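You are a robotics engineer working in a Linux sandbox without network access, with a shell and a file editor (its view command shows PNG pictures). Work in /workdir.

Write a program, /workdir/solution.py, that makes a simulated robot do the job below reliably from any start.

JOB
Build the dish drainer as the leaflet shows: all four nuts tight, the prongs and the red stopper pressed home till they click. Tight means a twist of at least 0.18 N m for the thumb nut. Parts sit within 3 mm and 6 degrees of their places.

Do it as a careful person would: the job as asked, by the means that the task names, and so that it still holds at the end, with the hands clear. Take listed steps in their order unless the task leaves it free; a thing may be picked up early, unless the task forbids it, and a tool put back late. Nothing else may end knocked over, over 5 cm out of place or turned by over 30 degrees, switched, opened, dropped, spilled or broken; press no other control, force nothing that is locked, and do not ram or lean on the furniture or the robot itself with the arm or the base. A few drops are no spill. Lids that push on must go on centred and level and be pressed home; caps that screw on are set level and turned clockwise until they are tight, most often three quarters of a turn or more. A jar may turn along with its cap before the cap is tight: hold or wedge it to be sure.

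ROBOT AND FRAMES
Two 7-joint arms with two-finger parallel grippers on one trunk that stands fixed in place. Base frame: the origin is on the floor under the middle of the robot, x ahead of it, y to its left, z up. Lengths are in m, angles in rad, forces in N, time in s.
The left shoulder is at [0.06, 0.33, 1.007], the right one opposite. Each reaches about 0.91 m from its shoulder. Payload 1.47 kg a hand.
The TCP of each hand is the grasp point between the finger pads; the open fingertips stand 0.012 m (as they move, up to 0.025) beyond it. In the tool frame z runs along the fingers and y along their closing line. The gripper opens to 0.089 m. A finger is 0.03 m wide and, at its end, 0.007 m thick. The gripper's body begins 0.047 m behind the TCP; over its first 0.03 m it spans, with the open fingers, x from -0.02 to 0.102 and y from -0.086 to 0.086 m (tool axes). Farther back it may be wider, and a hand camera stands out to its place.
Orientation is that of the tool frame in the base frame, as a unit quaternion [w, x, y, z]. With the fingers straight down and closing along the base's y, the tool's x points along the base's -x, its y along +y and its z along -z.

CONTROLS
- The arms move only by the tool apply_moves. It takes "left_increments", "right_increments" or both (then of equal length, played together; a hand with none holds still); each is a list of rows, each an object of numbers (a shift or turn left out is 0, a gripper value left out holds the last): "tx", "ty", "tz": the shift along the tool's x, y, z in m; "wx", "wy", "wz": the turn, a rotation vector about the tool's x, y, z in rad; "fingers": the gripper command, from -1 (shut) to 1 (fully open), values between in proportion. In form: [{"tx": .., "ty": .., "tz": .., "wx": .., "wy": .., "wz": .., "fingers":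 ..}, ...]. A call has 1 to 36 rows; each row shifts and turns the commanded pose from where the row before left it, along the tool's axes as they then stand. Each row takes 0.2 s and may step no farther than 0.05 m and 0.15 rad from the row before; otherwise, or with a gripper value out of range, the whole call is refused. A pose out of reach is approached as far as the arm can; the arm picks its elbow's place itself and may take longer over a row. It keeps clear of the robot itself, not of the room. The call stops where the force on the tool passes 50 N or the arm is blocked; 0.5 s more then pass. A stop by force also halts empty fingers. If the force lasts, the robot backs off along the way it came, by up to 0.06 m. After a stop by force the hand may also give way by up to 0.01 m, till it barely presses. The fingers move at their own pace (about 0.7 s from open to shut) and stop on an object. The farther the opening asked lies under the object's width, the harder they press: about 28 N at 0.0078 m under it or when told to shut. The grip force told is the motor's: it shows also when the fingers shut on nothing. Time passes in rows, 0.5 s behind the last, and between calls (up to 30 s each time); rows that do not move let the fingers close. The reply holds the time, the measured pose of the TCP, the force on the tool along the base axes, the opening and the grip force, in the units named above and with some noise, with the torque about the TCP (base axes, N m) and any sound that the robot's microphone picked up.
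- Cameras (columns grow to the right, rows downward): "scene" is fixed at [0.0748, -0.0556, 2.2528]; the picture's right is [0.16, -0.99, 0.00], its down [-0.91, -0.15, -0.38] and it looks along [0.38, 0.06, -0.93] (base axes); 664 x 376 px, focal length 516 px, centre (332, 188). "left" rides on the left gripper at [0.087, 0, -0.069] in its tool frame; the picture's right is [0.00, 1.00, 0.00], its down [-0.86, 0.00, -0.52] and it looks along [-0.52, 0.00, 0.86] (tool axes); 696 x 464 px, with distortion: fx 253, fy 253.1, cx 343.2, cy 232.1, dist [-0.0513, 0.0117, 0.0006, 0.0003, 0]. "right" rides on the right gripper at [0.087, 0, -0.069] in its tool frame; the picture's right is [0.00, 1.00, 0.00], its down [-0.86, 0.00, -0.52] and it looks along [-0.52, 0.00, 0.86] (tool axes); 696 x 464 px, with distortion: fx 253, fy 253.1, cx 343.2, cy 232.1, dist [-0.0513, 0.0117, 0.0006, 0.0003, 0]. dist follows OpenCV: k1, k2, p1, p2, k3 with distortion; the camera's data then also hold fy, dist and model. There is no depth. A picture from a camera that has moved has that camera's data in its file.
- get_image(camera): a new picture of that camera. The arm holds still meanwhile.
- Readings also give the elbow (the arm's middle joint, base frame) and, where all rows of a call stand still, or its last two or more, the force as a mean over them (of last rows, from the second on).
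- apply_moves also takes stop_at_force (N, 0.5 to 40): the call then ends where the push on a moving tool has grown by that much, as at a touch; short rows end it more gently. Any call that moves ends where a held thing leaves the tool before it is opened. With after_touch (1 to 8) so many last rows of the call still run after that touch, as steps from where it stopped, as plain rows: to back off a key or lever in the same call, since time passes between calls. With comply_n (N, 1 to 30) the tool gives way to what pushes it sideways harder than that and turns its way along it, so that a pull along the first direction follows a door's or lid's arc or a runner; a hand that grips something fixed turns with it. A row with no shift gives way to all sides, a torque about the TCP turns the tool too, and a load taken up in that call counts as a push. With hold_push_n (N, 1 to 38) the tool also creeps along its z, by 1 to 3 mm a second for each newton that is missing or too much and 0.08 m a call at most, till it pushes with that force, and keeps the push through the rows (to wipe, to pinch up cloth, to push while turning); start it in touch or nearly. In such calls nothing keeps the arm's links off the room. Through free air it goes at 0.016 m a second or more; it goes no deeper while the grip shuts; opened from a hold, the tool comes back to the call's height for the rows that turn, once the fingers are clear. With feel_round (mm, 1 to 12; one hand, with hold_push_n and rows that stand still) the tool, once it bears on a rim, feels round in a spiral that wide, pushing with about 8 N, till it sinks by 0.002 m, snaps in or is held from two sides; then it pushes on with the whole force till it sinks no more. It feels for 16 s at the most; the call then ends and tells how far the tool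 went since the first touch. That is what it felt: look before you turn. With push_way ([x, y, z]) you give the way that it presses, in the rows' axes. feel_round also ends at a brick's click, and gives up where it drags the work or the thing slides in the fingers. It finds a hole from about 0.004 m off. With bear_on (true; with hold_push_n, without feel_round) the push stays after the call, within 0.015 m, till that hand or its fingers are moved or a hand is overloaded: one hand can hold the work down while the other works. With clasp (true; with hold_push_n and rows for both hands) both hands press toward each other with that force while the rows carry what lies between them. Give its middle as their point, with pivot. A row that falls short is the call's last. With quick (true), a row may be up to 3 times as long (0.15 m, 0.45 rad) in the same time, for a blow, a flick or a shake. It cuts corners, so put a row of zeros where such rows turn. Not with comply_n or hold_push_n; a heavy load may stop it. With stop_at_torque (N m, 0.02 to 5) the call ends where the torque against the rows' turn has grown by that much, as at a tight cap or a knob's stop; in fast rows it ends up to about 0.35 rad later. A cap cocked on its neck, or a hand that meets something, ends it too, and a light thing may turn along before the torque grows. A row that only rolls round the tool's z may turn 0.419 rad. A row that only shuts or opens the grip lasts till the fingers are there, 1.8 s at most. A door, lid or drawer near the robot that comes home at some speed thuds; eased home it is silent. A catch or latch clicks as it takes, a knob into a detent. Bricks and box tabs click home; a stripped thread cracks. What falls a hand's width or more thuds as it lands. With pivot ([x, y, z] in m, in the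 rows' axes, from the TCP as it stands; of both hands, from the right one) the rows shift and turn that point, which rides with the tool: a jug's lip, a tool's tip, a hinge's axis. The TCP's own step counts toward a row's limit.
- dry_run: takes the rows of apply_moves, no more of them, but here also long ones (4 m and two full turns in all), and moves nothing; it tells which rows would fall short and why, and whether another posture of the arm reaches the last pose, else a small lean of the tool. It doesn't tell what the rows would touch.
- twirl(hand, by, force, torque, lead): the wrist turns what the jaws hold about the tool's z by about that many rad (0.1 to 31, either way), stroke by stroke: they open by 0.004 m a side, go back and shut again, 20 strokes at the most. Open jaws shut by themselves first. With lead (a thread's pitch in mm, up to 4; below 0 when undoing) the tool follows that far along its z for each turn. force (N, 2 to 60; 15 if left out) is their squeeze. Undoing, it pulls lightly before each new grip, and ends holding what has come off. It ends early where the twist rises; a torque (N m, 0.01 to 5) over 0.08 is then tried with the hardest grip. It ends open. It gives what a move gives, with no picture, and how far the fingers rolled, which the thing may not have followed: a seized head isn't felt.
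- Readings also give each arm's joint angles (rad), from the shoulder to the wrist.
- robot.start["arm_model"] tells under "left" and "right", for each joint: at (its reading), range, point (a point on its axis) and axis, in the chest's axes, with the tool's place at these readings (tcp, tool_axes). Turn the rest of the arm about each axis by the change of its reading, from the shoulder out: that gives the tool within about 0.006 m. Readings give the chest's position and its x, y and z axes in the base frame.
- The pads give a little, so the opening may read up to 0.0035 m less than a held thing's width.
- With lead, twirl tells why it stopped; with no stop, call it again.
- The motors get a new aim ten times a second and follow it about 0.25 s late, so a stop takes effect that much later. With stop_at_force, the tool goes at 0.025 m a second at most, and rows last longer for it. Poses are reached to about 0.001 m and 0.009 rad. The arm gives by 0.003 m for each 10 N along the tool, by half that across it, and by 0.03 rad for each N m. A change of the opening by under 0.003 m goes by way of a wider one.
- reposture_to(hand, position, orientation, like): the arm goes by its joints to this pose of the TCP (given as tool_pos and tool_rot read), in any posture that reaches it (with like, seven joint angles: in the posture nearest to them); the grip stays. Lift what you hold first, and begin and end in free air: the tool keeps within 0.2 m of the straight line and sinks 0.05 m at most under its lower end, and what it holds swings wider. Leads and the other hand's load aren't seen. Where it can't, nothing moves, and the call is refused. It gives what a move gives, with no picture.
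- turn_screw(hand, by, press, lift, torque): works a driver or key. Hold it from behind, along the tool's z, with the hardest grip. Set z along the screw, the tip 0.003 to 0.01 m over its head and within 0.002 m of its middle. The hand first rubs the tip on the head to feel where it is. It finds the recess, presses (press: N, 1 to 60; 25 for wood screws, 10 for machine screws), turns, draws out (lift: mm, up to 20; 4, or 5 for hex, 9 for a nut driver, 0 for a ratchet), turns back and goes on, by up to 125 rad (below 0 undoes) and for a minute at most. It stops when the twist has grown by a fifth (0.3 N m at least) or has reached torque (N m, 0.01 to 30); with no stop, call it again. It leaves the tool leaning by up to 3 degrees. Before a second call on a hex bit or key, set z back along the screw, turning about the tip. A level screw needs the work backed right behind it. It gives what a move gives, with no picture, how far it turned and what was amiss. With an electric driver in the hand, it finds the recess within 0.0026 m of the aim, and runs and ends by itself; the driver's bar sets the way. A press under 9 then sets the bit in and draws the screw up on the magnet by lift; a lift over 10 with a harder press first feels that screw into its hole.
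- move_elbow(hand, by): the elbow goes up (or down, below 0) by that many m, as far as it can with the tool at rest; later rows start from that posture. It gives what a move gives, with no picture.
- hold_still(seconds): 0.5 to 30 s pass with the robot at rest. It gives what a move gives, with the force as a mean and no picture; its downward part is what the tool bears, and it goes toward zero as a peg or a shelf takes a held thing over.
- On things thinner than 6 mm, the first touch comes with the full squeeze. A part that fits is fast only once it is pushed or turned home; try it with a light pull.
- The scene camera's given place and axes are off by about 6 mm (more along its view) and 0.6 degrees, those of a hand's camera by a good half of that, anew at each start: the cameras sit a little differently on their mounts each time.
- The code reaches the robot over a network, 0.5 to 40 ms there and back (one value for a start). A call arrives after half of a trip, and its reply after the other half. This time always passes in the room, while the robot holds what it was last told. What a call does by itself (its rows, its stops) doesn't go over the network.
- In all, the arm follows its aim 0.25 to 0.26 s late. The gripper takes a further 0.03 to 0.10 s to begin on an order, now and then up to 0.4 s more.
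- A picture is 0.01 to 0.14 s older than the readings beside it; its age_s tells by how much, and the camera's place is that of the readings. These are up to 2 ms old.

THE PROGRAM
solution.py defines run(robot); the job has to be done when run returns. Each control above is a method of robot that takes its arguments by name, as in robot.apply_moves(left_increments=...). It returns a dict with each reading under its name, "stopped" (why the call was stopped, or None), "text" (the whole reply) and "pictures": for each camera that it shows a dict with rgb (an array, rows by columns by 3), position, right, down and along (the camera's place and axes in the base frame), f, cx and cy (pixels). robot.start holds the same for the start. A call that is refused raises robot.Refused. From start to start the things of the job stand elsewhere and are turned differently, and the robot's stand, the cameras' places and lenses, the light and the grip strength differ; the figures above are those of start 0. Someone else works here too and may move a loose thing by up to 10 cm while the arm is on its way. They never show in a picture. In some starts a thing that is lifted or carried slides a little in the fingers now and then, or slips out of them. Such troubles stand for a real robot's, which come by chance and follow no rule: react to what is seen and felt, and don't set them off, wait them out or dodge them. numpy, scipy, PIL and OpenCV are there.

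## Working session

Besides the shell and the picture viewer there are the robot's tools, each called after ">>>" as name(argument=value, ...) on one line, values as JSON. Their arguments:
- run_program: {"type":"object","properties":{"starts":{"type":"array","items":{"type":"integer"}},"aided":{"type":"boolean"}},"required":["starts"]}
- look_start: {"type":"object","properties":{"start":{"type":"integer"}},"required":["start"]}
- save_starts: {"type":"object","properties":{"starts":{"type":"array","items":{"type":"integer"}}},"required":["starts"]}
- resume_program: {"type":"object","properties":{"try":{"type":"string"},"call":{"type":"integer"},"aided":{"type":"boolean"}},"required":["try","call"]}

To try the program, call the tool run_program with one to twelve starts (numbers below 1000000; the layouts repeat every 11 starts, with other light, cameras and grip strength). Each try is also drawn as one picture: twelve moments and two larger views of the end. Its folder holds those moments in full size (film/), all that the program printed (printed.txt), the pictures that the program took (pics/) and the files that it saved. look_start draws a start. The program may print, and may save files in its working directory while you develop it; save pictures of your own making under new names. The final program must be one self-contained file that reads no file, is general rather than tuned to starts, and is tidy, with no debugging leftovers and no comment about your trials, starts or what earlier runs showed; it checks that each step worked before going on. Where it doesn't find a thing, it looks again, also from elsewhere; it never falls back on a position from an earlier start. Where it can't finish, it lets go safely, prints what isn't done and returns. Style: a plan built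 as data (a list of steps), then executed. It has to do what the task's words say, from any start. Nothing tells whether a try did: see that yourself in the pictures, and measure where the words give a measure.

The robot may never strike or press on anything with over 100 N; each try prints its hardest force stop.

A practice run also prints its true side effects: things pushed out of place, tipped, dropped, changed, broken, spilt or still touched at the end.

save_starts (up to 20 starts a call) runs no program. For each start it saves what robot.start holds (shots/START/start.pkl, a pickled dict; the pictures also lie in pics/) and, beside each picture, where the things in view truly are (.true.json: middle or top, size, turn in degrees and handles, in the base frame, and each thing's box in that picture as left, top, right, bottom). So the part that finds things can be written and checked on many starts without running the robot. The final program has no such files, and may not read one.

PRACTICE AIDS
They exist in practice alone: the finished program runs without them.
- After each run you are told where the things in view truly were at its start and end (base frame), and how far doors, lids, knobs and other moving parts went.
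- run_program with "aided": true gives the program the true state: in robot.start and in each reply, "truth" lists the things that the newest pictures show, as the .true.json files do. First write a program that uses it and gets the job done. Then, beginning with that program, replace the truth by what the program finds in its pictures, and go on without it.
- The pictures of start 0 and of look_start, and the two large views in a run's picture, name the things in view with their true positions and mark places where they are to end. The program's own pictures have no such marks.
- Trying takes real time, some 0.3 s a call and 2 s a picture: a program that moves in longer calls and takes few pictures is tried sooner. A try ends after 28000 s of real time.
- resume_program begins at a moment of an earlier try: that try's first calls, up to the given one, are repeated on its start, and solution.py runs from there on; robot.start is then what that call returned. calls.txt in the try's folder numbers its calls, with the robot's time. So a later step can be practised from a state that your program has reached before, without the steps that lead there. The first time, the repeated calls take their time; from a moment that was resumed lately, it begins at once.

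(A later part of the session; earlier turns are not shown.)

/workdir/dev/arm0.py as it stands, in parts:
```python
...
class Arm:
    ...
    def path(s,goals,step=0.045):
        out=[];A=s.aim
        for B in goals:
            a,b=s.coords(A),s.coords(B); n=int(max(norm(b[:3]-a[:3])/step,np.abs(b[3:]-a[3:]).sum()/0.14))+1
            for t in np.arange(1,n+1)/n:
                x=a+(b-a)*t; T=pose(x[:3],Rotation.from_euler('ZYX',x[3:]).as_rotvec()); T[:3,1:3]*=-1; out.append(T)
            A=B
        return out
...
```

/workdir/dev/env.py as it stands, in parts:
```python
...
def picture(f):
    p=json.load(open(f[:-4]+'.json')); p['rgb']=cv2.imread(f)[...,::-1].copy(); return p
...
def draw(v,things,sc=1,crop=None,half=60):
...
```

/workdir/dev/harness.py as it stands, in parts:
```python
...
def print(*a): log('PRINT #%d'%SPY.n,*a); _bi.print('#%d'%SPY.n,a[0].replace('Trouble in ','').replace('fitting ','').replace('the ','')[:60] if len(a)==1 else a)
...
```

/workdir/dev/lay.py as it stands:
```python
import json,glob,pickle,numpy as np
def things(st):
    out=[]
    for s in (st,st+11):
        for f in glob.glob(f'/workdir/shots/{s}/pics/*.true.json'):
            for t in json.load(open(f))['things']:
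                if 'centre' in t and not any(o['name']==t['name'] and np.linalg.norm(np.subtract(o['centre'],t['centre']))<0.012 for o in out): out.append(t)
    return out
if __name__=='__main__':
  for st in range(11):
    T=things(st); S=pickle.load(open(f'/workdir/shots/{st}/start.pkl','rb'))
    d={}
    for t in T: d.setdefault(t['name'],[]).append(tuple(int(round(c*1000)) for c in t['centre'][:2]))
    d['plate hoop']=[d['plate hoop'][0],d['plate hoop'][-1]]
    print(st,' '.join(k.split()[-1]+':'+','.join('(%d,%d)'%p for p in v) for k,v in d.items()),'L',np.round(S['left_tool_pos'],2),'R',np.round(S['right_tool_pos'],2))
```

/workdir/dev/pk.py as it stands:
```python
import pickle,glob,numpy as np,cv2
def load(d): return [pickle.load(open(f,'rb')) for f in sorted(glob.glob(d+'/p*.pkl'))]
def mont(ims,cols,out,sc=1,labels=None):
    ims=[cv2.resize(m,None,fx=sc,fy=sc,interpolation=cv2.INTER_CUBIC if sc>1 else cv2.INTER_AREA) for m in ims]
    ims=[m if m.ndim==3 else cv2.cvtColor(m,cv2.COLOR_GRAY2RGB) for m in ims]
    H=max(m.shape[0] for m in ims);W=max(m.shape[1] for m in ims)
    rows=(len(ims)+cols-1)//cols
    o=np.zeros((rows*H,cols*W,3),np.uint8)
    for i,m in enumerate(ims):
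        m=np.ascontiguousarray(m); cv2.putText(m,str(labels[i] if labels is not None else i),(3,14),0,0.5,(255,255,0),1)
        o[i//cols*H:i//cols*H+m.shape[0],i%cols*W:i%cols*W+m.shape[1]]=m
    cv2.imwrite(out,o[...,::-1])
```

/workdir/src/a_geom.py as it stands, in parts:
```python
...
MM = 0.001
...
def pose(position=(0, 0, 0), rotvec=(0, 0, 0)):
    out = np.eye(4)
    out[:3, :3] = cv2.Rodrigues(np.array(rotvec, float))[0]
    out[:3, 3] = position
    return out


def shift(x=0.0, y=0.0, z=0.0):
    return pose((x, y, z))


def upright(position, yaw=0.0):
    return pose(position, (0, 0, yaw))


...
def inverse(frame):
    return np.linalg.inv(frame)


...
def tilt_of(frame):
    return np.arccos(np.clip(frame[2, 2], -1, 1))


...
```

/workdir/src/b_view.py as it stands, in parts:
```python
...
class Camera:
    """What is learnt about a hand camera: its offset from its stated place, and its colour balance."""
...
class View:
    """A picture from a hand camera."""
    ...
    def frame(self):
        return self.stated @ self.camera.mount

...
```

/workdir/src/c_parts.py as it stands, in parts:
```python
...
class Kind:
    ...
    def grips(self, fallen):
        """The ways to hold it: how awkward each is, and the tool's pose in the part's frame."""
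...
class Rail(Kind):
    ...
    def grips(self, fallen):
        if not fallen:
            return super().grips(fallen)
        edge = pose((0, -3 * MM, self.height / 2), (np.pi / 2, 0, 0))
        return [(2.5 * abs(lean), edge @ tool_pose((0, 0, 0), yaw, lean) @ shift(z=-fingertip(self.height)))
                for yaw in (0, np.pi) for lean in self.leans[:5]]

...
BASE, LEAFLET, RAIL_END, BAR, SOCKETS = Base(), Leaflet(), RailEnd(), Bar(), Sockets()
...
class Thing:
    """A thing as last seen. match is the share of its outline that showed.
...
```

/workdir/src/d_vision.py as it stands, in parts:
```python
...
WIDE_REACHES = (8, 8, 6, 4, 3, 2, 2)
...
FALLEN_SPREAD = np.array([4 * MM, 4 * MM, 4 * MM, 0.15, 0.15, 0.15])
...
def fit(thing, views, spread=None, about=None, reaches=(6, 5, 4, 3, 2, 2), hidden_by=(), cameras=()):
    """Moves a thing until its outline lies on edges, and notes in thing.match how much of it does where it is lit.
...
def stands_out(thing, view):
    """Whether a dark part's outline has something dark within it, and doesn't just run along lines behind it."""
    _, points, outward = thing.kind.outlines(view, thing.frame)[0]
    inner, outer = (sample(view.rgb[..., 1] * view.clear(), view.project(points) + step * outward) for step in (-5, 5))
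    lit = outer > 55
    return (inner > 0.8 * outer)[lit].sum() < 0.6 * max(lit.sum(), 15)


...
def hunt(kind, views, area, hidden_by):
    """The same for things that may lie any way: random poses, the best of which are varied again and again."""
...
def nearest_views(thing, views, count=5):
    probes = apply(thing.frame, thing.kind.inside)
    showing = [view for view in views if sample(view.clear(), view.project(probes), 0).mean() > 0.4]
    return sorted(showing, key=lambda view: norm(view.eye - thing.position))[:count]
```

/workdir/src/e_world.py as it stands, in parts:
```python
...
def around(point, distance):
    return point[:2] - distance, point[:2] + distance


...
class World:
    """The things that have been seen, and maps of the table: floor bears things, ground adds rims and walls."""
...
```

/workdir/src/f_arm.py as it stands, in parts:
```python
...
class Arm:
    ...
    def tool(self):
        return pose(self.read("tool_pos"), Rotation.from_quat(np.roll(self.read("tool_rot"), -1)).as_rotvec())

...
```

View /workdir/tmp/a.png

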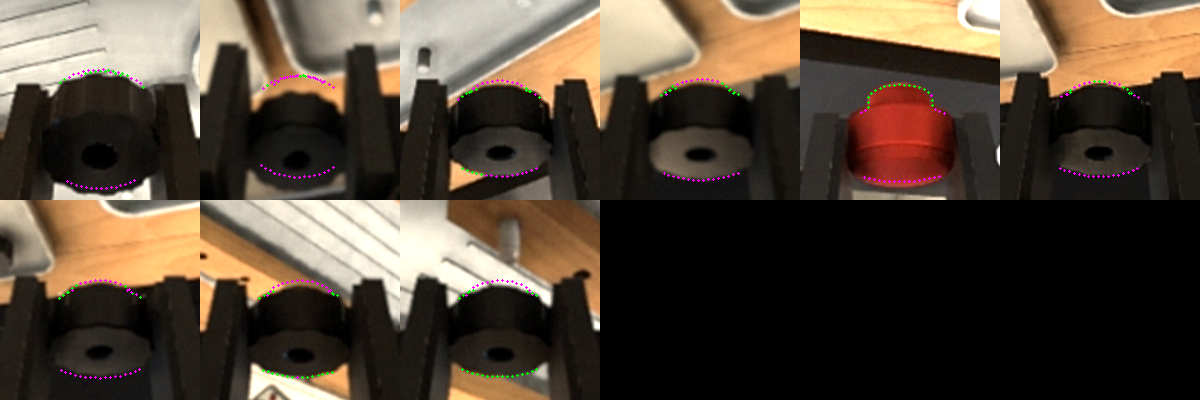

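View /workdir/tmp/m1.png

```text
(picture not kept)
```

```bash
cd /workdir; cat src/g_plan.py; grep -n "def holds" -A8 src/f_arm.py
```

```text
# ---------------------------------------------------------------------------- choosing grips and ways

CARRY_HEIGHT = TABLE + 0.125
RELEASE_GAP = 5 * MM
FLUTE = np.pi / 6
Carry = namedtuple("Carry", "cost arm thing grip opening target")


def lattice(corners, spacing):
    """Points on the faces of a block whose corners are ordered as box() orders them."""
    block = corners.reshape(2, 2, 2, 3)
    for axis in range(3):
        count = int(norm(np.diff(block, axis=axis)).max() / spacing) + 2
        block = np.linspace(block.take(0, axis), block.take(1, axis), count, axis=axis)
    surface = np.ones(block.shape[:3], bool)
    surface[1:-1, 1:-1, 1:-1] = False
    return block[surface]


@lru_cache(maxsize=64)
def gripper_points(opening):
    """Points on the fingers, the gripper's body, the camera and the wrist, in tool axes."""
    fingers = finger_blocks(opening)
    body = [box((-38, 38), (-66, 66), (-150, -58)) * MM, box((38, 120), (-25, 25), (-110, -54)) * MM]
    return np.vstack([lattice(block, 4 * MM) for block in fingers[:4]]
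                     + [lattice(block, 9 * MM) for block in fingers[4:] + body]
                     + [lattice(box((-50, 50), (-50, 50), (-300, -150)) * MM, 30 * MM)])


def raised(tool, points):
    """The tool's pose, lifted until these points on it pass over everything that stands on the table."""
    return shift(z=max(0.0, CARRY_HEIGHT - apply(tool, points)[:, 2].min())) @ tool


def backed_off(tool, height):
    """The tool's pose, lifted by height in the plane of the finger pads."""
    way = UP - tool[2, 1] * tool[:3, 1]
    return shift(*height * way / way[2]) @ tool


def best_turn(world, obstacles, arm, kind, frame, grip, opening):
    """Of the turns that leave a part at frame looking the same, the one that suits the grip best, and its cost."""
    best, first = (np.inf, None), 0.0 if kind.period else np.arctan2(-frame[2, 0], frame[2, 1])
    swept = np.vstack([gripper_points(opening), gripper_points(kind.width + 4 * MM)])
    for turn in first + np.arange(0, 2 * np.pi - 0.01, kind.period or np.pi / 12):
        tool = frame @ spin(turn) @ grip
        high = shift(z=CARRY_HEIGHT - frame[2, 3]) @ tool
        from_above = tool[2, 2] < -0.3 and abs(tool[2, 1]) < (0.75 if kind is RAIL else 0.6)
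        if from_above and arm.reaches(tool) and arm.reaches(high):
            room = world.room(obstacles, apply(tool, swept))
            cost = (np.inf, 8, 3, 1, 0.3, 0)[room] + max(arm.strain(tool), arm.strain(high))
            best = min(best, (cost, spin(turn)), key=lambda option: option[0])
    return best


def plan_carry(world, arms, thing, target, obstacles=None):
    """The easiest way for one arm to take a thing to target, or None. grip is the tool's pose in the thing's frame."""
    kind, best = thing.kind, None
    obstacles = world.obstacles([thing]) if obstacles is None else obstacles
    options = [(effort + extra, grip, kind.width + 2 * gap)
               for effort, grip in kind.grips(thing.fallen) for extra, gap in ((0, kind.gap), (1.5, kind.gap / 2))]
    for (effort, grip, opening), arm in product(sorted(options, key=lambda option: option[0]), arms):
        if best and effort > best.cost:
            break
        taking, take = best_turn(world, obstacles, arm, kind, thing.frame, grip, opening)
        if take is None:
            continue
        leaving, leave = best_turn(world, obstacles, arm, kind, target, grip, kind.width + 2 * RELEASE_GAP)
        if leave is not None and (best is None or effort + taking + leaving < best.cost):
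            best = Carry(effort + taking + leaving, arm, thing, take @ grip, opening, target @ leave @ inverse(take))
    return best


def lies_over(rail, target):
    """Whether a loose rail has both of its ends over the studs of the seat at target."""
    return np.all(norm((np.abs(apply(inverse(target) @ rail.frame, RAIL.ends)) - RAIL.ends[1])[:, :2]) < 12 * MM)


def free_places(world, thing, near, keep_out=()):
    """Poses where a thing can stand with room around it, the nearest to the given point first."""
    heights, table = world.heights([thing]), cv2.erode(world.table, disc(15 * thing.fallen))
    taken = ((heights > world.floor + 1 * MM) | (table == 0)).astype(np.uint8)
    for corners in keep_out:
        world.paint(taken, corners, 1)
    room = cv2.distanceTransform(1 - taken, cv2.DIST_L2, 3) * world.grid.cell
    spots = box(np.arange(0.25, 0.8, 0.02), np.arange(-0.5, 0.5, 0.02), [TABLE])
    places = []
    for spot in spots[np.argsort(norm(spots[:, :2] - near[:2]))]:
        for yaw in (0, np.pi / 2) if thing.kind.period else (0,):
            place = upright((*spot[:2], world.floor_at(spot) + 4 * MM), yaw)
            spare = world.grid.read(room, apply(place, thing.kind.inside)).min()
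            if spare > 30 * MM and all(norm(spot - other[:3, 3]) > 0.05 for other in places):
                places.append(place)
    return places


def plan_move(world, arms, thing, near, keep_out=(), onward=None):
    """A carry that stands a thing on a free place, from which it can be taken to onward if that is given, or None.

    If a fallen thing can't be stood up in one go, it is laid where it can; a rail is left to tip onto its foot."""
    kind, obstacles, places = thing.kind, world.obstacles([thing]), free_places(world, thing, near, keep_out)[:25]
    stages = [(place, onward) for place in places]
    if thing.fallen:
        lying = Thing(kind, pose(rotvec=(min(tilt_of(thing.frame), 0.76 if kind is RAIL else 1.6), 0, 0)))
        rest = shift(*-lying.middle[:2], -lying.bottom) @ lying.frame
        stages += [(place @ spin(yaw) @ rest, None if kind is RAIL else place)
                   for place in places[:12] for yaw in np.arange(0, 6, kind.period or np.pi / 4)]
    options = []
    for place, goal in stages:
        first = plan_carry(world, arms, thing, place, obstacles)
        second = first and (first if goal is None else plan_carry(world, arms, Thing(kind, place), goal, obstacles))
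        if second:
            options.append((first.cost + second.cost, first))
            if options[-1][0] < 8 or len(options) == 12:
                break
    return min(options, key=lambda option: option[0], default=(0, None))[1]


def plan_drag(world, arms, rails, onward):
    """A carry that slides one of the rails sideways by its very end to where it can be taken to onward, or None."""
    body, options = lattice(RAIL.pieces[0], 8 * MM) + 11 * MM * UP, []
    for rail, side in product(rails, (1, -1)):
        obstacles, floor = world.obstacles([rail]), world.floor_at(rail.position)
        for distance in np.arange(8, 33, 8) * MM:
            goal = Thing(RAIL, rail.frame @ shift(y=side * distance))
            flank = apply(goal.frame, (0, side * 5 * MM, 0))
            if not world.room(obstacles, apply(goal.frame, body)) or world.floor_at(flank) != floor:
                break
            first = plan_carry(world, arms, Thing(RAIL_END, rail.frame), goal.frame, obstacles)
            second = first and plan_carry(world, arms, goal, onward, obstacles)
            if second:
                options.append(first._replace(cost=first.cost + second.cost - distance, thing=rail, target=goal.frame))
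    return min(options, key=lambda carry: carry.cost, default=None)


def plan_push(world, arms, rails):
    """A carry that pushes one of two rails along the other with the shut fingers, till its end sticks out, or None."""
    obstacles = world.obstacles()
    for (rail, other), arm, yaw in product(permutations(rails, 2), arms, (0, np.pi)):
        ahead, aside, _ = apply(inverse(rail.frame), other.position)
        way = -np.copysign(1, ahead)
        grip = tool_pose((-way * (RAIL.length / 2 + 21 * MM), 0, 10.5 * MM + fingertip(0.0)), yaw)
        tool = rail.frame @ grip
        if abs(ahead) < 12 * MM and abs(aside) < 2 * RAIL.width and arm.reaches(shift(z=0.11) @ tool) \
                and world.room(obstacles, apply(tool, gripper_points(0.0))):
            return Carry(0.0, arm, rail, grip, 0.0, rail.frame @ shift(x=ahead + way * 23 * MM))
    return None


def plan_strokes(world, arm, nut):
    """The longest stroke, in whole flutes, through which the arm can turn a nut: where it starts, and its size."""
    obstacles, points = world.obstacles([nut]), gripper_points(NUT.width + 2 * RELEASE_GAP)
    centre = nut.position + (4.5 * MM + fingertip(NUT.width)) * UP
    best, run = (0.0, 0), 0
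    for yaw in arm.bearing(tool_pose(centre, 0)) + FLUTE * np.arange(-4.5, 5):
        tool = tool_pose(centre, yaw)
        free = arm.reaches(shift(z=0.04) @ tool) and world.room(obstacles, apply(tool, points)) >= 4
        run = run + 1 if free else 0
        if run - 1 > best[1]:
            best = yaw, run - 1
    return tool_pose(centre, best[0]), best[1] * FLUTE


def plan_hoop_grip(world, arms, hoop, busy):
    """An arm, and a grip in the hoop's frame, that has the pads upright on both sides of the hoop's bar."""
    obstacles = world.obstacles([thing for thing in world.parts if thing.kind is HOOP])
    bar, options = shift(z=HOOP.top), []
    for arm, lean in product(arms, HOOP.leans):
        grip = tool_pose((0, 0, 0), 0, lean) @ shift(z=5.5 * MM - fingertip(HOOP.width))
        cost, turn = best_turn(world, obstacles, arm, HOOP, hoop.frame @ bar, grip, HOOP.width + 2 * RELEASE_GAP)
        if turn is not None:
            options.append((cost + 5 * abs(lean) + (arm is not busy), arm, bar @ turn @ grip))
    if not options:
        raise Trouble("no hand can get at the hoop")
    return min(options, key=lambda option: option[0])[1:]


def out_of_reach(arms, base, seats):
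    """How many spots at and just beside these seats no upright hand reaches, on a base at this pose."""
    spots = [apply(base, (*seat[:2, 3], 0.11)) + (x * MM, 0, 0) for seat in seats for x in (-10, -5, 0, 5, 10)]
    return sum(not any(arm.reaches(tool_pose(spot, arm.bearing(tool_pose(spot, 0)))) for arm in arms) for spot in spots)


def plan_slide(world, arms, seats, support):
    """The nearest pose of the base that has these seats within reach, as far as there is room.

    The base overhangs the table no more than that needs, and keeps the share support of its near half on it."""
    heights, options = world.heights([world.base, *world.parts]), []
    for way in (1, -1):
        for distance in np.arange(0, 0.16, 5 * MM):
            frame = shift(x=way * distance) @ world.base.frame
            if distance and world.grid.read(heights, apply(frame, 0.97 * BASE.edges[0])).max() > TABLE + 1 * MM:
                break
            overhangs = [not world.bears(frame, share) for share in np.linspace(support, 1, 25)]
            options.append(((overhangs[0], out_of_reach(arms, frame, seats), sum(overhangs), distance), frame))
            if not any(options[-1][0][:3]):
                break
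    return min(options, key=lambda option: option[0])[1]


def plan_rim_grip(world, arms, start, goal, opening):
    """An arm, and a grip on the base's near or else far rim in its own frame, to slide it from start to goal."""
    obstacles, options = world.obstacles(), []
    near = min(circle(4), key=lambda side: start[0, :3] @ side)
    for (effort, out), offset, side in product([(0, near), (10, -near)], np.arange(-0.09, 0.1, 0.015), (-1, 1)):
        point = out * (np.r_[BASE.half, 0] - 1.5 * MM) + offset * np.cross(UP, out) + (11 * MM + fingertip(0.004)) * UP
        grip = tool_pose(point, np.arctan2(out[1], out[0]) + side * np.pi / 2)
        room = world.room(obstacles, apply(start @ grip, gripper_points(opening)))
        options += [(effort + 10 * abs(offset) - room, arm, grip) for arm in arms if room
                    and all(arm.reaches(shift(z=0.11) @ frame @ grip) for frame in (start, goal))]
    if not options:
        raise Trouble("no hand can get at the base's rim")
    return min(options, key=lambda option: option[0])[1:]


41:    def holds(self, kind):
42-        return (kind.height if kind is RAIL else kind.width) - 3.5 * MM < self.opening < kind.width + 2.3 * MM
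43-
44-    def look(self):
45-        return View(self.robot.get_image(camera=self.side)["pictures"][self.side], self.camera, self.opening)
46-
47-    def wrist(self, tool):
48-        """Where the wrist's middle joint is, seen from the shoulder."""
49-        line = tool[:3, 3] - WRIST_BEHIND * tool[:3, 2] - self.shoulder
```

```bash
cd /workdir/dev; cat > t50.py <<'E'
from env import *
run='040_start249'
bf,lf,maps,cc=pickle.load(open('c249.pkl','rb'))
W=World(); W.table,W.floor,W.ground=maps; W.base=Thing(BASE,bf); W.leaflet=Thing(LEAFLET,lf)
c=Camera(); c.mount,c.balance=cc[0]
vs=[View(picture(f'/workdir/runs/{run}/pics/{n}_left.png'),c,0.0887) for n in (850,856,863,869,874)]
area=around(np.array([0.312,0.32]),0.15)
def show(t): print(t.middle*1000,'axis',t.frame[:3,2],'m %.2f s %.2f bottom %.1f'%(t.match,t.score,t.bottom*1000))
fl=hunt(NUT,vs,area,[])
for t in fl[::10]: show(t)
mid=NUT.inside.mean(0)
fl=[Thing(NUT,upright((0.311,0.3197,0.7532),yaw)@pose(rotvec=(tilt,0,0))@shift(*-mid),0.7) for tilt in NUT.falls for yaw in np.arange(8 if tilt%np.pi else 1)*np.pi/4]
for t in fl: fit(t,nearest_views(t,vs),FALLEN_SPREAD,upright(t.middle),WIDE_REACHES); show(t)
best=max(fl,key=lambda t:t.match)
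vs2=vs+[View(picture(f'/workdir/runs/{run}/pics/{n}_left.png'),c,0.046) for n in (881,883)]
row1=np.hstack([draw(v,[best],3,best.middle,35) for v in vs2])
ns=sorted(int(os.path.basename(f).split('_')[0]) for f in glob.glob(f'/workdir/runs/{run}/pics/*_left.png')); print(ns)
ims=[]
for n in [n for n in ns if 575<n<615][:7]:
    v=View(picture(f'/workdir/runs/{run}/pics/{n}_left.png'),c,0.0247); tool=v.tool
    g=min(NUT.grips(False),key=lambda g:tilt_of(tool@inverse(g[1]))+0.001*g[0])[1]
    f=tool@inverse(g); pads=tool@shift(z=12*MM)
    s=fit(Thing(NUT,f),[v],NUT.play,pads,(6,4,3,2,2))
    print(n,'tilt %.2f'%(np.pi-tilt_of(tool)),tool[:3,3]*1000,'m%.2f'%s.match,(s.middle-Thing(NUT,f).middle)@tool[:3,:3]*1000,stands_out(s,v))
    ims.append(np.clip(draw(v,[s],2,f[:3,3],52.5)*1.7,0,255).astype(np.uint8))
while len(ims)<7: ims.append(ims[0]*0)
cv2.imwrite('../tmp/a.png',np.vstack([row1,np.hstack(ims)])[...,::-1])
E
time python t50.py
```

```text
[168.65 309.59 766.08] axis [0. 0. 1.] m 0.00 s 1.00 bottom 756.9
[168.26 292.76 768.34] axis [0. 0. 1.] m 0.00 s 0.99 bottom 759.1
[169.02 319.3  753.92] axis [0. 0. 1.] m 0.00 s 0.98 bottom 744.7
[168.23 288.63 751.93] axis [0. 0. 1.] m 0.00 s 0.97 bottom 742.7
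[311.54 319.9  753.82] axis [-0.13 -0.16  0.98] m 0.52 s 0.70 bottom 743.0
[311.57 319.34 755.48] axis [-0.06 -1.    0.03] m 0.54 s 0.70 bottom 742.6
[311.79 319.7  755.77] axis [ 0.59 -0.81  0.05] m 0.38 s 0.70 bottom 742.8
[311.25 319.78 755.75] axis [0.84 0.08 0.54] m 0.49 s 0.70 bottom 742.4
[310.5  319.66 754.96] axis [0.63 0.78 0.02] m 0.48 s 0.70 bottom 742.2
[312.   319.47 756.6 ] axis [-0.  1.  0.] m 0.79 s 0.70 bottom 743.9
[312.55 320.   756.65] axis [-0.63  0.78 -0.01] m 0.46 s 0.70 bottom 743.9
[311.96 319.77 754.43] axis [-0.88 -0.07 -0.46] m 0.58 s 0.70 bottom 740.0
[311.9  319.7  755.03] axis [-0.63 -0.78 -0.02] m 0.45 s 0.70 bottom 742.2
[311.18 320.12 755.98] axis [ 0.22  0.09 -0.97] m 0.52 s 0.70 bottom 746.4
[0, 11, 19, 24, 29, 102, 108, 117, 121, 125, 129, 134, 139, 145, 148, 155, 161, 168, 175, 180, 188, 192, 199, 206, 209, 217, 220, 227, 230, 233, 241, 243, 251, 262, 268, 274, 280, 288, 291, 300, 302, 309, 316, 320, 380, 387, 390, 403, 405, 412, 417, 476, 480, 482, 490, 492, 499, 504, 567, 575, 578, 587, 589, 595, 601, 607, 613, 620, 626, 632, 638, 644, 650, 656, 662, 668, 675, 681, 687, 693, 710, 718, 725, 733, 739, 745, 749, 761, 767, 773, 779, 786, 788, 850, 856, 863, 869, 874, 881, 883, 894, 899, 905, 912, 919, 925, 931, 939, 952, 958, 964, 970, 975, 982, 984, 995, 1000, 1007, 1014, 1021, 1027, 1033, 1040, 1054, 1060, 1066, 1072, 1077, 1083, 1085, 1096, 1102, 1109, 1116, 1123, 1129, 1135, 1142, 1154, 1160, 1167, 1172, 1179, 1187, 1194, 1201, 1208, 1213, 1219, 1225, 1238, 1244, 1251, 1257, 1262, 1267, 1269, 1280, 1285, 1292, 1300, 1307, 1313, 1319, 1326, 1339, 1345, 1351, 1357, 1362, 1367, 1370]
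578 tilt 0.45 [219.94 195.56 790.43] m0.31 [-1.28 -0.1  -0.4 ] True
587 tilt 0.45 [431.33 -18.21 896.3 ] m0.39 [-0.46  0.04 -0.13] True
589 tilt 0.45 [430.91 -21.04 833.38] m0.76 [-0.16 -0.03  0.92] True
595 tilt 0.45 [430.36 -19.41 833.06] m0.76 [-0.16 -0.04  0.9 ] True
601 tilt 0.45 [430.9  -22.13 832.86] m0.76 [-0.18 -0.03  0.87] True
607 tilt 0.46 [433.47 -22.18 833.88] m0.79 [-0.3  -0.04  0.77] True
613 tilt 0.46 [432.93 -19.61 833.5 ] m0.79 [-0.31 -0.03  0.79] True
real	0m5.482s
user	0m5.232s
sys	0m0.358s
```

View /workdir/tmp/a.png

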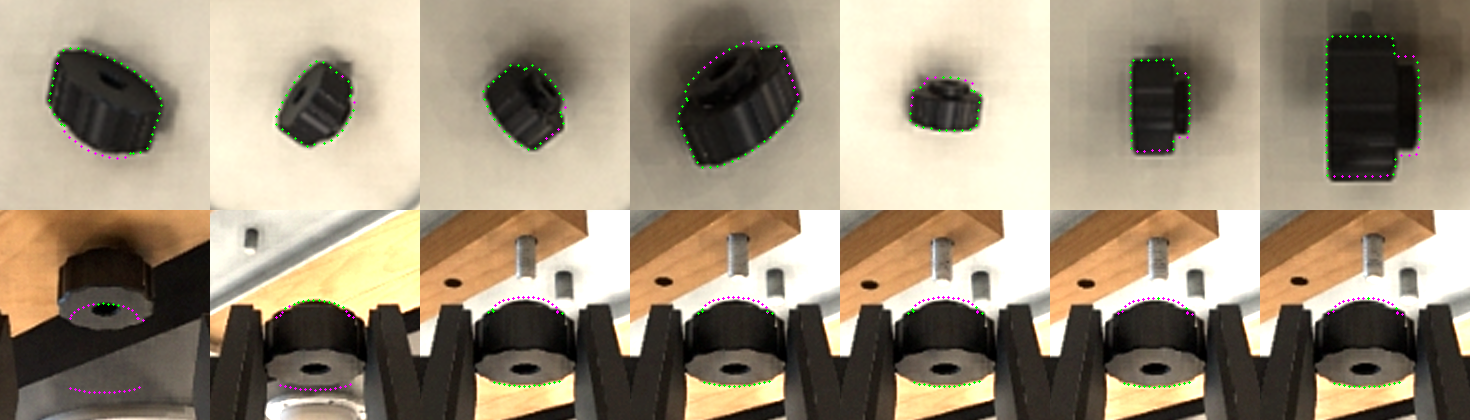

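```bash
cd /workdir; ls runs | cut -d_ -f1 | uniq -c | tail -16 | tr '\n' ';'; echo; for b in 02 03 04; do grep -h "Trouble" runs/${b}*/printed.txt; done | sed 's/[0-9] of [0-9]//' | sort | uniq -c | sort -rn | head -40; grep -l "slipped" runs/0[234]*/printed.txt | while read f; do echo $f; grep -h "Trouble\|Not done\|is built" $f | cut -c1-110 | head -6; done
```

```text
      1 025;      1 026;      1 027;      1 028;     12 029;      1 030;      4 031;      1 032;      6 033;      1 034;     12 035;      1 036;      2 037;      7 038;      6 039;     11 040;
     14 Trouble in fitting rail : no hand can bring a rail to its place
     11 Trouble in checking the drainer: a hoop leans
     10 Trouble in fitting nut : the nut isn't where it was
      7 Trouble in fitting rail : the rail didn't come free
      6 Trouble in fitting rail : the rail isn't where it was
      6 Trouble in fitting nut : no hand can bring a nut to its place
      5 Trouble in fitting nut : the fingers missed the nut
      4 Trouble in fitting nut : the nut wouldn't go into its place
      3 Trouble in fitting nut : the nut slid in the fingers
      2 Trouble in tightening nut : no hand has room to turn the nut
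      2 Trouble in fitting prong : the prong wouldn't go into its place
      2 Trouble in fitting nut : the load slipped out of the fingers
      2 Trouble in fitting nut : a nut isn't in its place
      1 Trouble in fitting rail : the rail wouldn't go into its place
      1 Trouble in fitting rail : the load slipped out of the fingers
      1 Trouble in fitting nut : the right arm fell short: stopped in row 5 (right hand): the arm was blocked (forearm on something outside); the commanded pose is now the measured one
      1 Trouble in fitting nut : the right arm fell short: stopped in row 4 (right hand): the arm was blocked (forearm on something outside); the commanded pose is now the measured one
      1 Trouble in fitting hoop : the hoop isn't where it was
      1 Trouble in fitting green cup : the green cup isn't where it was
      1 #541 ('CRASH', 'oal) + [goal], opening)\n  File "solution.py", line 1142, in follow\n    if self.send(rows, aim, **options):\n       ~~~~~~~~~^^^^^^^^^^^^^^^^^^^^^^\n  File "solution.py", line 1130, in send\n    raise Trouble("the load slipped out of the fingers")\n<run_path>.Trouble: the load slipped out of the fingers\n')
runs/020_start195/printed.txt
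#956 The dish drainer is built.
runs/028_start220/printed.txt
runs/029_start226/printed.txt
Trouble in fitting nut 4 of 4: the load slipped out of the fingers
The dish drainer is built.
runs/031_start231/printed.txt
#541 ('CRASH', 'oal) + [goal], opening)\n  File "solution.py", line 1142, in follow\n    if self.send(rows, ai
runs/040_start249/printed.txt
Trouble in fitting rail 1 of 2: the rail isn't where it was
Trouble in fitting nut 4 of 4: the nut wouldn't go into its place
Trouble in fitting nut 4 of 4: the load slipped out of the fingers
Trouble in fitting nut 4 of 4: the fingers missed the nut
Trouble in fitting nut 4 of 4: the fingers missed the nut
Trouble in fitting nut 4 of 4: the fingers missed the nut
runs/040_start255/printed.txt
Trouble in fitting rail 2 of 2: the load slipped out of the fingers
Trouble in fitting nut 3 of 4: the nut isn't where it was
The dish drainer is built.
```

```bash
cd /workdir; cat dev/x9.py; cat dev/harness.py | head -90; cat build.sh
```

```text
_ap=assembly_plan; DONE=[]
LAY={1:(0.699,-0.097),2:(0.535,0.057),3:(0.484,-0.002),4:(0.682,0.021),5:(0.562,0.059),6:(0.635,-0.038),7:(0.448,0.062),8:(0.593,0.051),9:(0.678,0.055),10:(0.647,0.001)}
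for _n in ('part_rails','approach','make_way','move_aside'): _wrap(Builder,_n)
_pd=plan_drag
def plan_drag(w,a,r,o):
    t0=_time.time(); c=_pd(w,a,r,o)
    log('  PLAN_DRAG',c and c.thing.position*1000,c and (c.cost,c.arm.side,c.grip[:3,3]*1000,c.target[:3,3]*1000),'%.1fs'%(_time.time()-t0)); return c
def _tr(name): log('  TRUE',[(t['centre'],t['yaw'],t['tilt']) for t in SPY.truth if name in t['name'] and 'centre' in t])
_ga=Builder.gather
def _g2(B,kind):
    r=_ga(B,kind); log('  GATHER',[((t.position*1000).round().tolist(),round(np.degrees(tilt_of(t.frame))),round(t.match,2)) for t in r]); _tr(_NAMES[kind.name]); return r
Builder.gather=_g2
def together(B,gap,which,out):
    if DONE: return
    W=B.world; arm=B.arms[0]
    r,o=sorted(W.loose(RAIL),key=lambda t:which*t.position[1]); r.frame=r.frame@spin(np.pi*(r.frame[0,0]<0))
    y=o.position[1]-r.position[1]
    B.take(Carry(0,arm,r,tool_pose((np.sign(out)*0.132,0,0.0095),0)@shift(z=-fingertip(0.022)),0.042,None)); DONE.append(1)
    arm.feel(shift(x=out*MM)@arm.aim,8); arm.feel(shift(y=y-np.sign(y)*(22+gap)*MM)@arm.aim,8)
    B.let_go(arm); B.rise(arm)
    if out==-13:
        B.approach(Carry(0,arm,r,tool_pose((-0.146,0,0.0105+fingertip(0.0)),0),0.0,None)); arm.feel(shift(x=18*MM)@arm.aim,8); B.rise(arm)
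    B.lose(r); raise Trouble('forced')
class Any(Thing): fallen=True
def tip(B,kind,times,near):
    if DONE: return
    DONE.append(1); W=B.world
    t=min(W.loose(kind),key=lambda t:abs(t.position[0]-0.55)); t.__class__=Any
    for k in range(1,times+1):
        ly=Thing(kind,pose(rotvec=(k*np.pi/2-1e-3,0,0))); rest=shift(*-ly.middle[:2],-ly.bottom)@ly.frame; ob=W.obstacles([t])
        cs=[]
        for p in free_places(W,t,np.array(near))[:12]:
            cs+=filter(None,[plan_carry(W,B.arms,t,p@spin(y)@rest,ob) for y in np.arange(0,6,np.pi/4)])
            if cs and min(c.cost for c in cs)<5: break
        c=min(cs,key=lambda c:c.cost); B.take(c); B.lift(c.arm); B.origin=c.target; B.set_down(c.arm,c.target)
    B.lose(t); raise Trouble('forced')
def stand(B,kind):
    W=B.world
    for _ in range(5):
        ts=[t for t in B.gather(kind) if t.fallen]
        if not ts: return
        if not B.make_way(ts[0],W.base.frame@SEATS[kind][0]): break
    raise Trouble('cannot stand')
def assembly_plan():
    b=[t for t in SPY.start['truth'] if t['name']=='drainer base'][0]['centre']
    lay=min(LAY,key=lambda k:norm(np.subtract(LAY[k],b[:2]))); p=_ap()
    R={2:(2,1,-12),3:(7,-1,18),7:(2,-1,-18),5:(3,1,-13),8:(5,-1,-13)}; T={5:(NUT,2,(0.42,-0.06)),8:(PINK_CUP,1,(0.5,-0.2)),6:(PRONG,1,(0.5,0.1))}
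    if lay in R: return p[:2]+[Step('force',together,R[lay])]+p[2:4]+p[-1:]
    if lay==6: return p[:2]+[Step('miss',miss,())]+p[2:4]+p[-1:]
    return p[:2]+[Step('force',tip,T[lay]),Step('stand',stand,T[lay][:1])]+p[-1:]
ATTEMPTS=3

# ---- experiment: rails only, with deliberate misses
_settle=Arm.settle; MISS=[]
def settle(self,goal,heights=(5*MM,2.5*MM,0.0)):
    if _sys._getframe(1).f_code.co_name=='insert' and MISS:
        end,ang=MISS.pop(); p=apply(goal@BB.hold,(end*.11,0,0)); goal=pose(p,(0,0,ang))@shift(*-p)@goal; log('MISS',end,ang)
    return _settle(self,goal,heights)
Arm.settle=settle
_cl2=Builder.check_load
def _g3(B,arm,v):
    _cl2(B,arm,v)
    if _sys._getframe(1).f_code.co_name=='rock' and _sys._getframe(1).f_locals['_']:
        b=_fit(Thing(BASE,B.world.base.frame),[v],BASE_FITS[1][0]*[1,1,.2,.1,.1,1],None,WIDE_REACHES,[B.load])
        log('ROCK',apply(inverse(B.world.base.frame)@B.load.frame,[(-.11,0,0),(.11,0,0)]).ravel()*1000,'grip',arm.read('finger_force'),'base',difference(b.frame,B.world.base.frame)[[0,1,5]]*1000)
Builder.check_load=_g3
_rub=Arm.rub
DROP=[]
def rub(s,*a):
    if DROP: DROP.pop(); BB.origin=None; raise Trouble('TEST let go')
    _rub(s,*a)
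Arm.rub=rub

def miss(B):
    global BB
    BB=B
    if not DONE: DONE.append(1); MISS[:]=[(1,.014)]; DROP[:]=[1]

# ---- dev harness
import time as _time, traceback as _tb, pickle as _pk
np.set_printoptions(precision=1,suppress=True,linewidth=220)
_LOG=open('log.txt','w'); _T0=_time.time()
import builtins as _bi
def log(*a): _bi.print(*a,file=_LOG,flush=True)
class _Spy:
    def __init__(s,r): s.r=r; s.start=r.start; s.Refused=r.Refused; s.n=0; s.truth=r.start.get('truth')
    def __getattr__(s,name):
        f=getattr(s.r,name)
        def g(**k):
            try: r=f(**k)
            except s.r.Refused as e:
                log('   REFUSED',name,e); raise
            s.n+=1
            if r.get('truth'): s.truth=r['truth']
            if name=='get_image': log('   #%d pic'%s.n,k['camera']); r['pictures'][k['camera']]['n']=s.n; return r
            if name=='dry_run': return r
            side=k.get('hand') or ('left' if 'left_increments' in k else 'right')
            ex={a:v for a,v in r.items() if not a.startswith(('left_','right_','chest','stop')) and a not in('text','time','truth','pictures') and 'allow' not in a}
            o={a:v for a,v in k.items() if 'incre' not in a and a!='hand'}
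            log('   #%d'%s.n,side[0],name[:5],len(k.get(side+'_increments',())),'t',r['time'],np.array(r[side+'_tool_pos'])*1000,'F',r[side+'_force'],'Tz',r[side+'_wrist_torque'][2],'w %.1f'%(r[side+'_width']*1000),r[side+'_finger_force'],'j',np.array(r[side+'_joint angles'])[[0,2,4,6]],o or '',('STOP '+r['stopped'][:110]) if r['stopped'] else '',ex or '')
            return r
        return g
_run=run
def run(robot):
    global SPY
    SPY=_Spy(robot)
    try: _run(SPY)
    except Exception: log(_tb.format_exc()); print('CRASH',_tb.format_exc()[-300:])
    log('real',_time.time()-_T0)

def print(*a): log('PRINT #%d'%SPY.n,*a); _bi.print('#%d'%SPY.n,a[0].replace('Trouble in ','').replace('fitting ','').replace('the ','')[:60] if len(a)==1 else a)
import sys as _sys
_fit=fit
def _draw(v,t,hid):
    m=cv2.resize(np.clip(v.rgb*1.25,0,255).astype(np.uint8),None,fx=2,fy=2,interpolation=cv2.INTER_CUBIC); c=v.clear(hid)
    for ch,P,N in t.kind.outlines(v,t.frame):
        uv=v.project(P); f,s,ok=find_edges(v.rgb@np.float32(ch),c,uv,N,2)
        for (a,b),g,o in zip((uv+.5)*2-.5,(s>6)&(abs(f)<1),ok):
            if o: cv2.circle(m,(int(round(a)),int(round(b))),1,(0,255,0) if g else (255,0,255),-1)
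    cv2.imwrite('d%04d_%s.jpg'%(SPY.n,t.kind.name[:4].strip()),m[...,::-1])
def fit(thing,views,*a,**k):
    f0=thing.frame.copy(); r=_fit(thing,views,*a,**k); who=_sys._getframe(1).f_code.co_name
    if who not in ('spot','<listcomp>','<genexpr>','shows_seated'):
        ref=views[0].tool if 'load' in who else np.eye(4)
        log('  fit',who,thing.kind.name,'m%.2f'%thing.match,difference(inverse(ref)@thing.frame,inverse(ref)@f0)*1000,thing.position*1000)
        if len(views)==1 and thing.match<0.7 and who!='shows_seated': _draw(views[0],thing,())
    return r
def _wrap(cls,name,after=None):
    f=getattr(cls,name)
    def g(self,*a,**k):
        n0=SPY.n
        if cls is Builder and not after: log('>',name,*[(x.thing.kind.name,x.arm.side,x.thing.position*1000,'cost %.1f lean %.2f'%(x.cost,np.arcsin(x.grip[2,0]))) if isinstance(x,Carry) else x.name for x in a if isinstance(x,(Carry,Kind))])
        r=f(self,*a,**k)
        if after and (cls is World or SPY.n>n0): after(self,r,*a)
        return r
    setattr(cls,name,g)
def _state(B,r,*a):
    W=B.world
    if SPY.truth: log('  truth',[(t['name'][-5:],(apply(inverse(W.base.frame),t['centre'])*1000).round().astype(int).tolist(),round(t['yaw']-np.degrees(yaw_of(W.base.frame))),t['tilt']) for t in SPY.truth if "centre" in t and a and np.ndim(a[-1]) and norm(apply(inverse(W.base.frame),t['centre'])[:2]-a[-1][:2,3])<0.012])
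    _pk.dump(dict(maps=(W.table,W.floor,W.ground) if not a else None,base=W.base.frame,leaflet=W.leaflet.frame,parts=[(PARTS.index(t.kind),t.frame,t.seat,t.match) for t in W.parts],cams=[(x.camera.mount,x.camera.balance) for x in B.arms],busy=B.busy and B.busy.side),open('s%04d.pkl'%SPY.n,'wb'))
for _n in ('survey','slide_base','fit_part','tighten','straighten'): _wrap(Builder,_n,_state)
for _n in ('take','set_down','insert','recover','look_around','look_over_table'): _wrap(Builder,_n)
_wrap(World,'spot',lambda W,r,kind,*a: log('  spot',kind.name,*['%s T%d s%.2f m%.2f'%(t.position*1000,np.degrees(tilt_of(t.frame)),t.score,t.match) for t in r]))

_NAMES={'rail':'rail','hoop':'hoop','nut':'nut','green cup':'cup','pink cup':'cup','prong':'prong','stopper':'stopper'}
def _inhand(B,r,arm,*a):
    t=B.load; c=apply(t.frame,[0,0,t.kind.height/2])
    ts=[x for x in SPY.truth or [] if _NAMES[t.kind.name] in x['name'] and 'centre' in x and norm(c-x['centre'])<0.05]
    if ts: log('  inhand',t.kind.name,'err(tool)',(np.array(ts[0]['centre'])-c)@arm.tool[:3,:3]*1000,'tilt',ts[0]['tilt'],'est %.1f'%np.degrees(tilt_of(t.frame)))
_cl=Builder.check_load
def _g(B,arm,*a):
    h=B.hold
    try: _cl(B,arm,*a)
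    finally:
        d=difference(B.hold,h)*1000
        if norm(d[:3])>2.5 or norm(d[3:])>40: log('  SLIDE',B.load.kind.name,d)
        _inhand(B,0,arm)
Builder.check_load=_g

def _truths(B):
    W=B.world
    return [(t['name'][-4:].strip(),(apply(inverse(W.base.frame),t['centre'])*1000).round().astype(int).tolist(),t['tilt']) for t in SPY.truth or [] if 'centre' in t]
_wrap(Builder,'inspect',lambda B,r: log('  FINAL',_truths(B)))
_wrap(Builder,'recover',lambda B,r: (log('  SEEN',[(t['name'][-4:],t['centre'],t['tilt']) for t in SPY.truth or [] if 'centre' in t and t['tilt']>4]),B.world.leaflet and _state(B,r)))
_ss=shows_seated
def shows_seated(t,v):
    r=_ss(t,v); s=_fit(Thing(t.kind,t.frame@t.slant),[v],SEAT_SPREAD*0.1)
#!/bin/bash
# build.sh [dev files...] : concatenates the sources (and dev extras) into solution.py
cd /workdir; cat src/*.py "$@" > solution.py; python -m py_compile solution.py && wc -l solution.py
```

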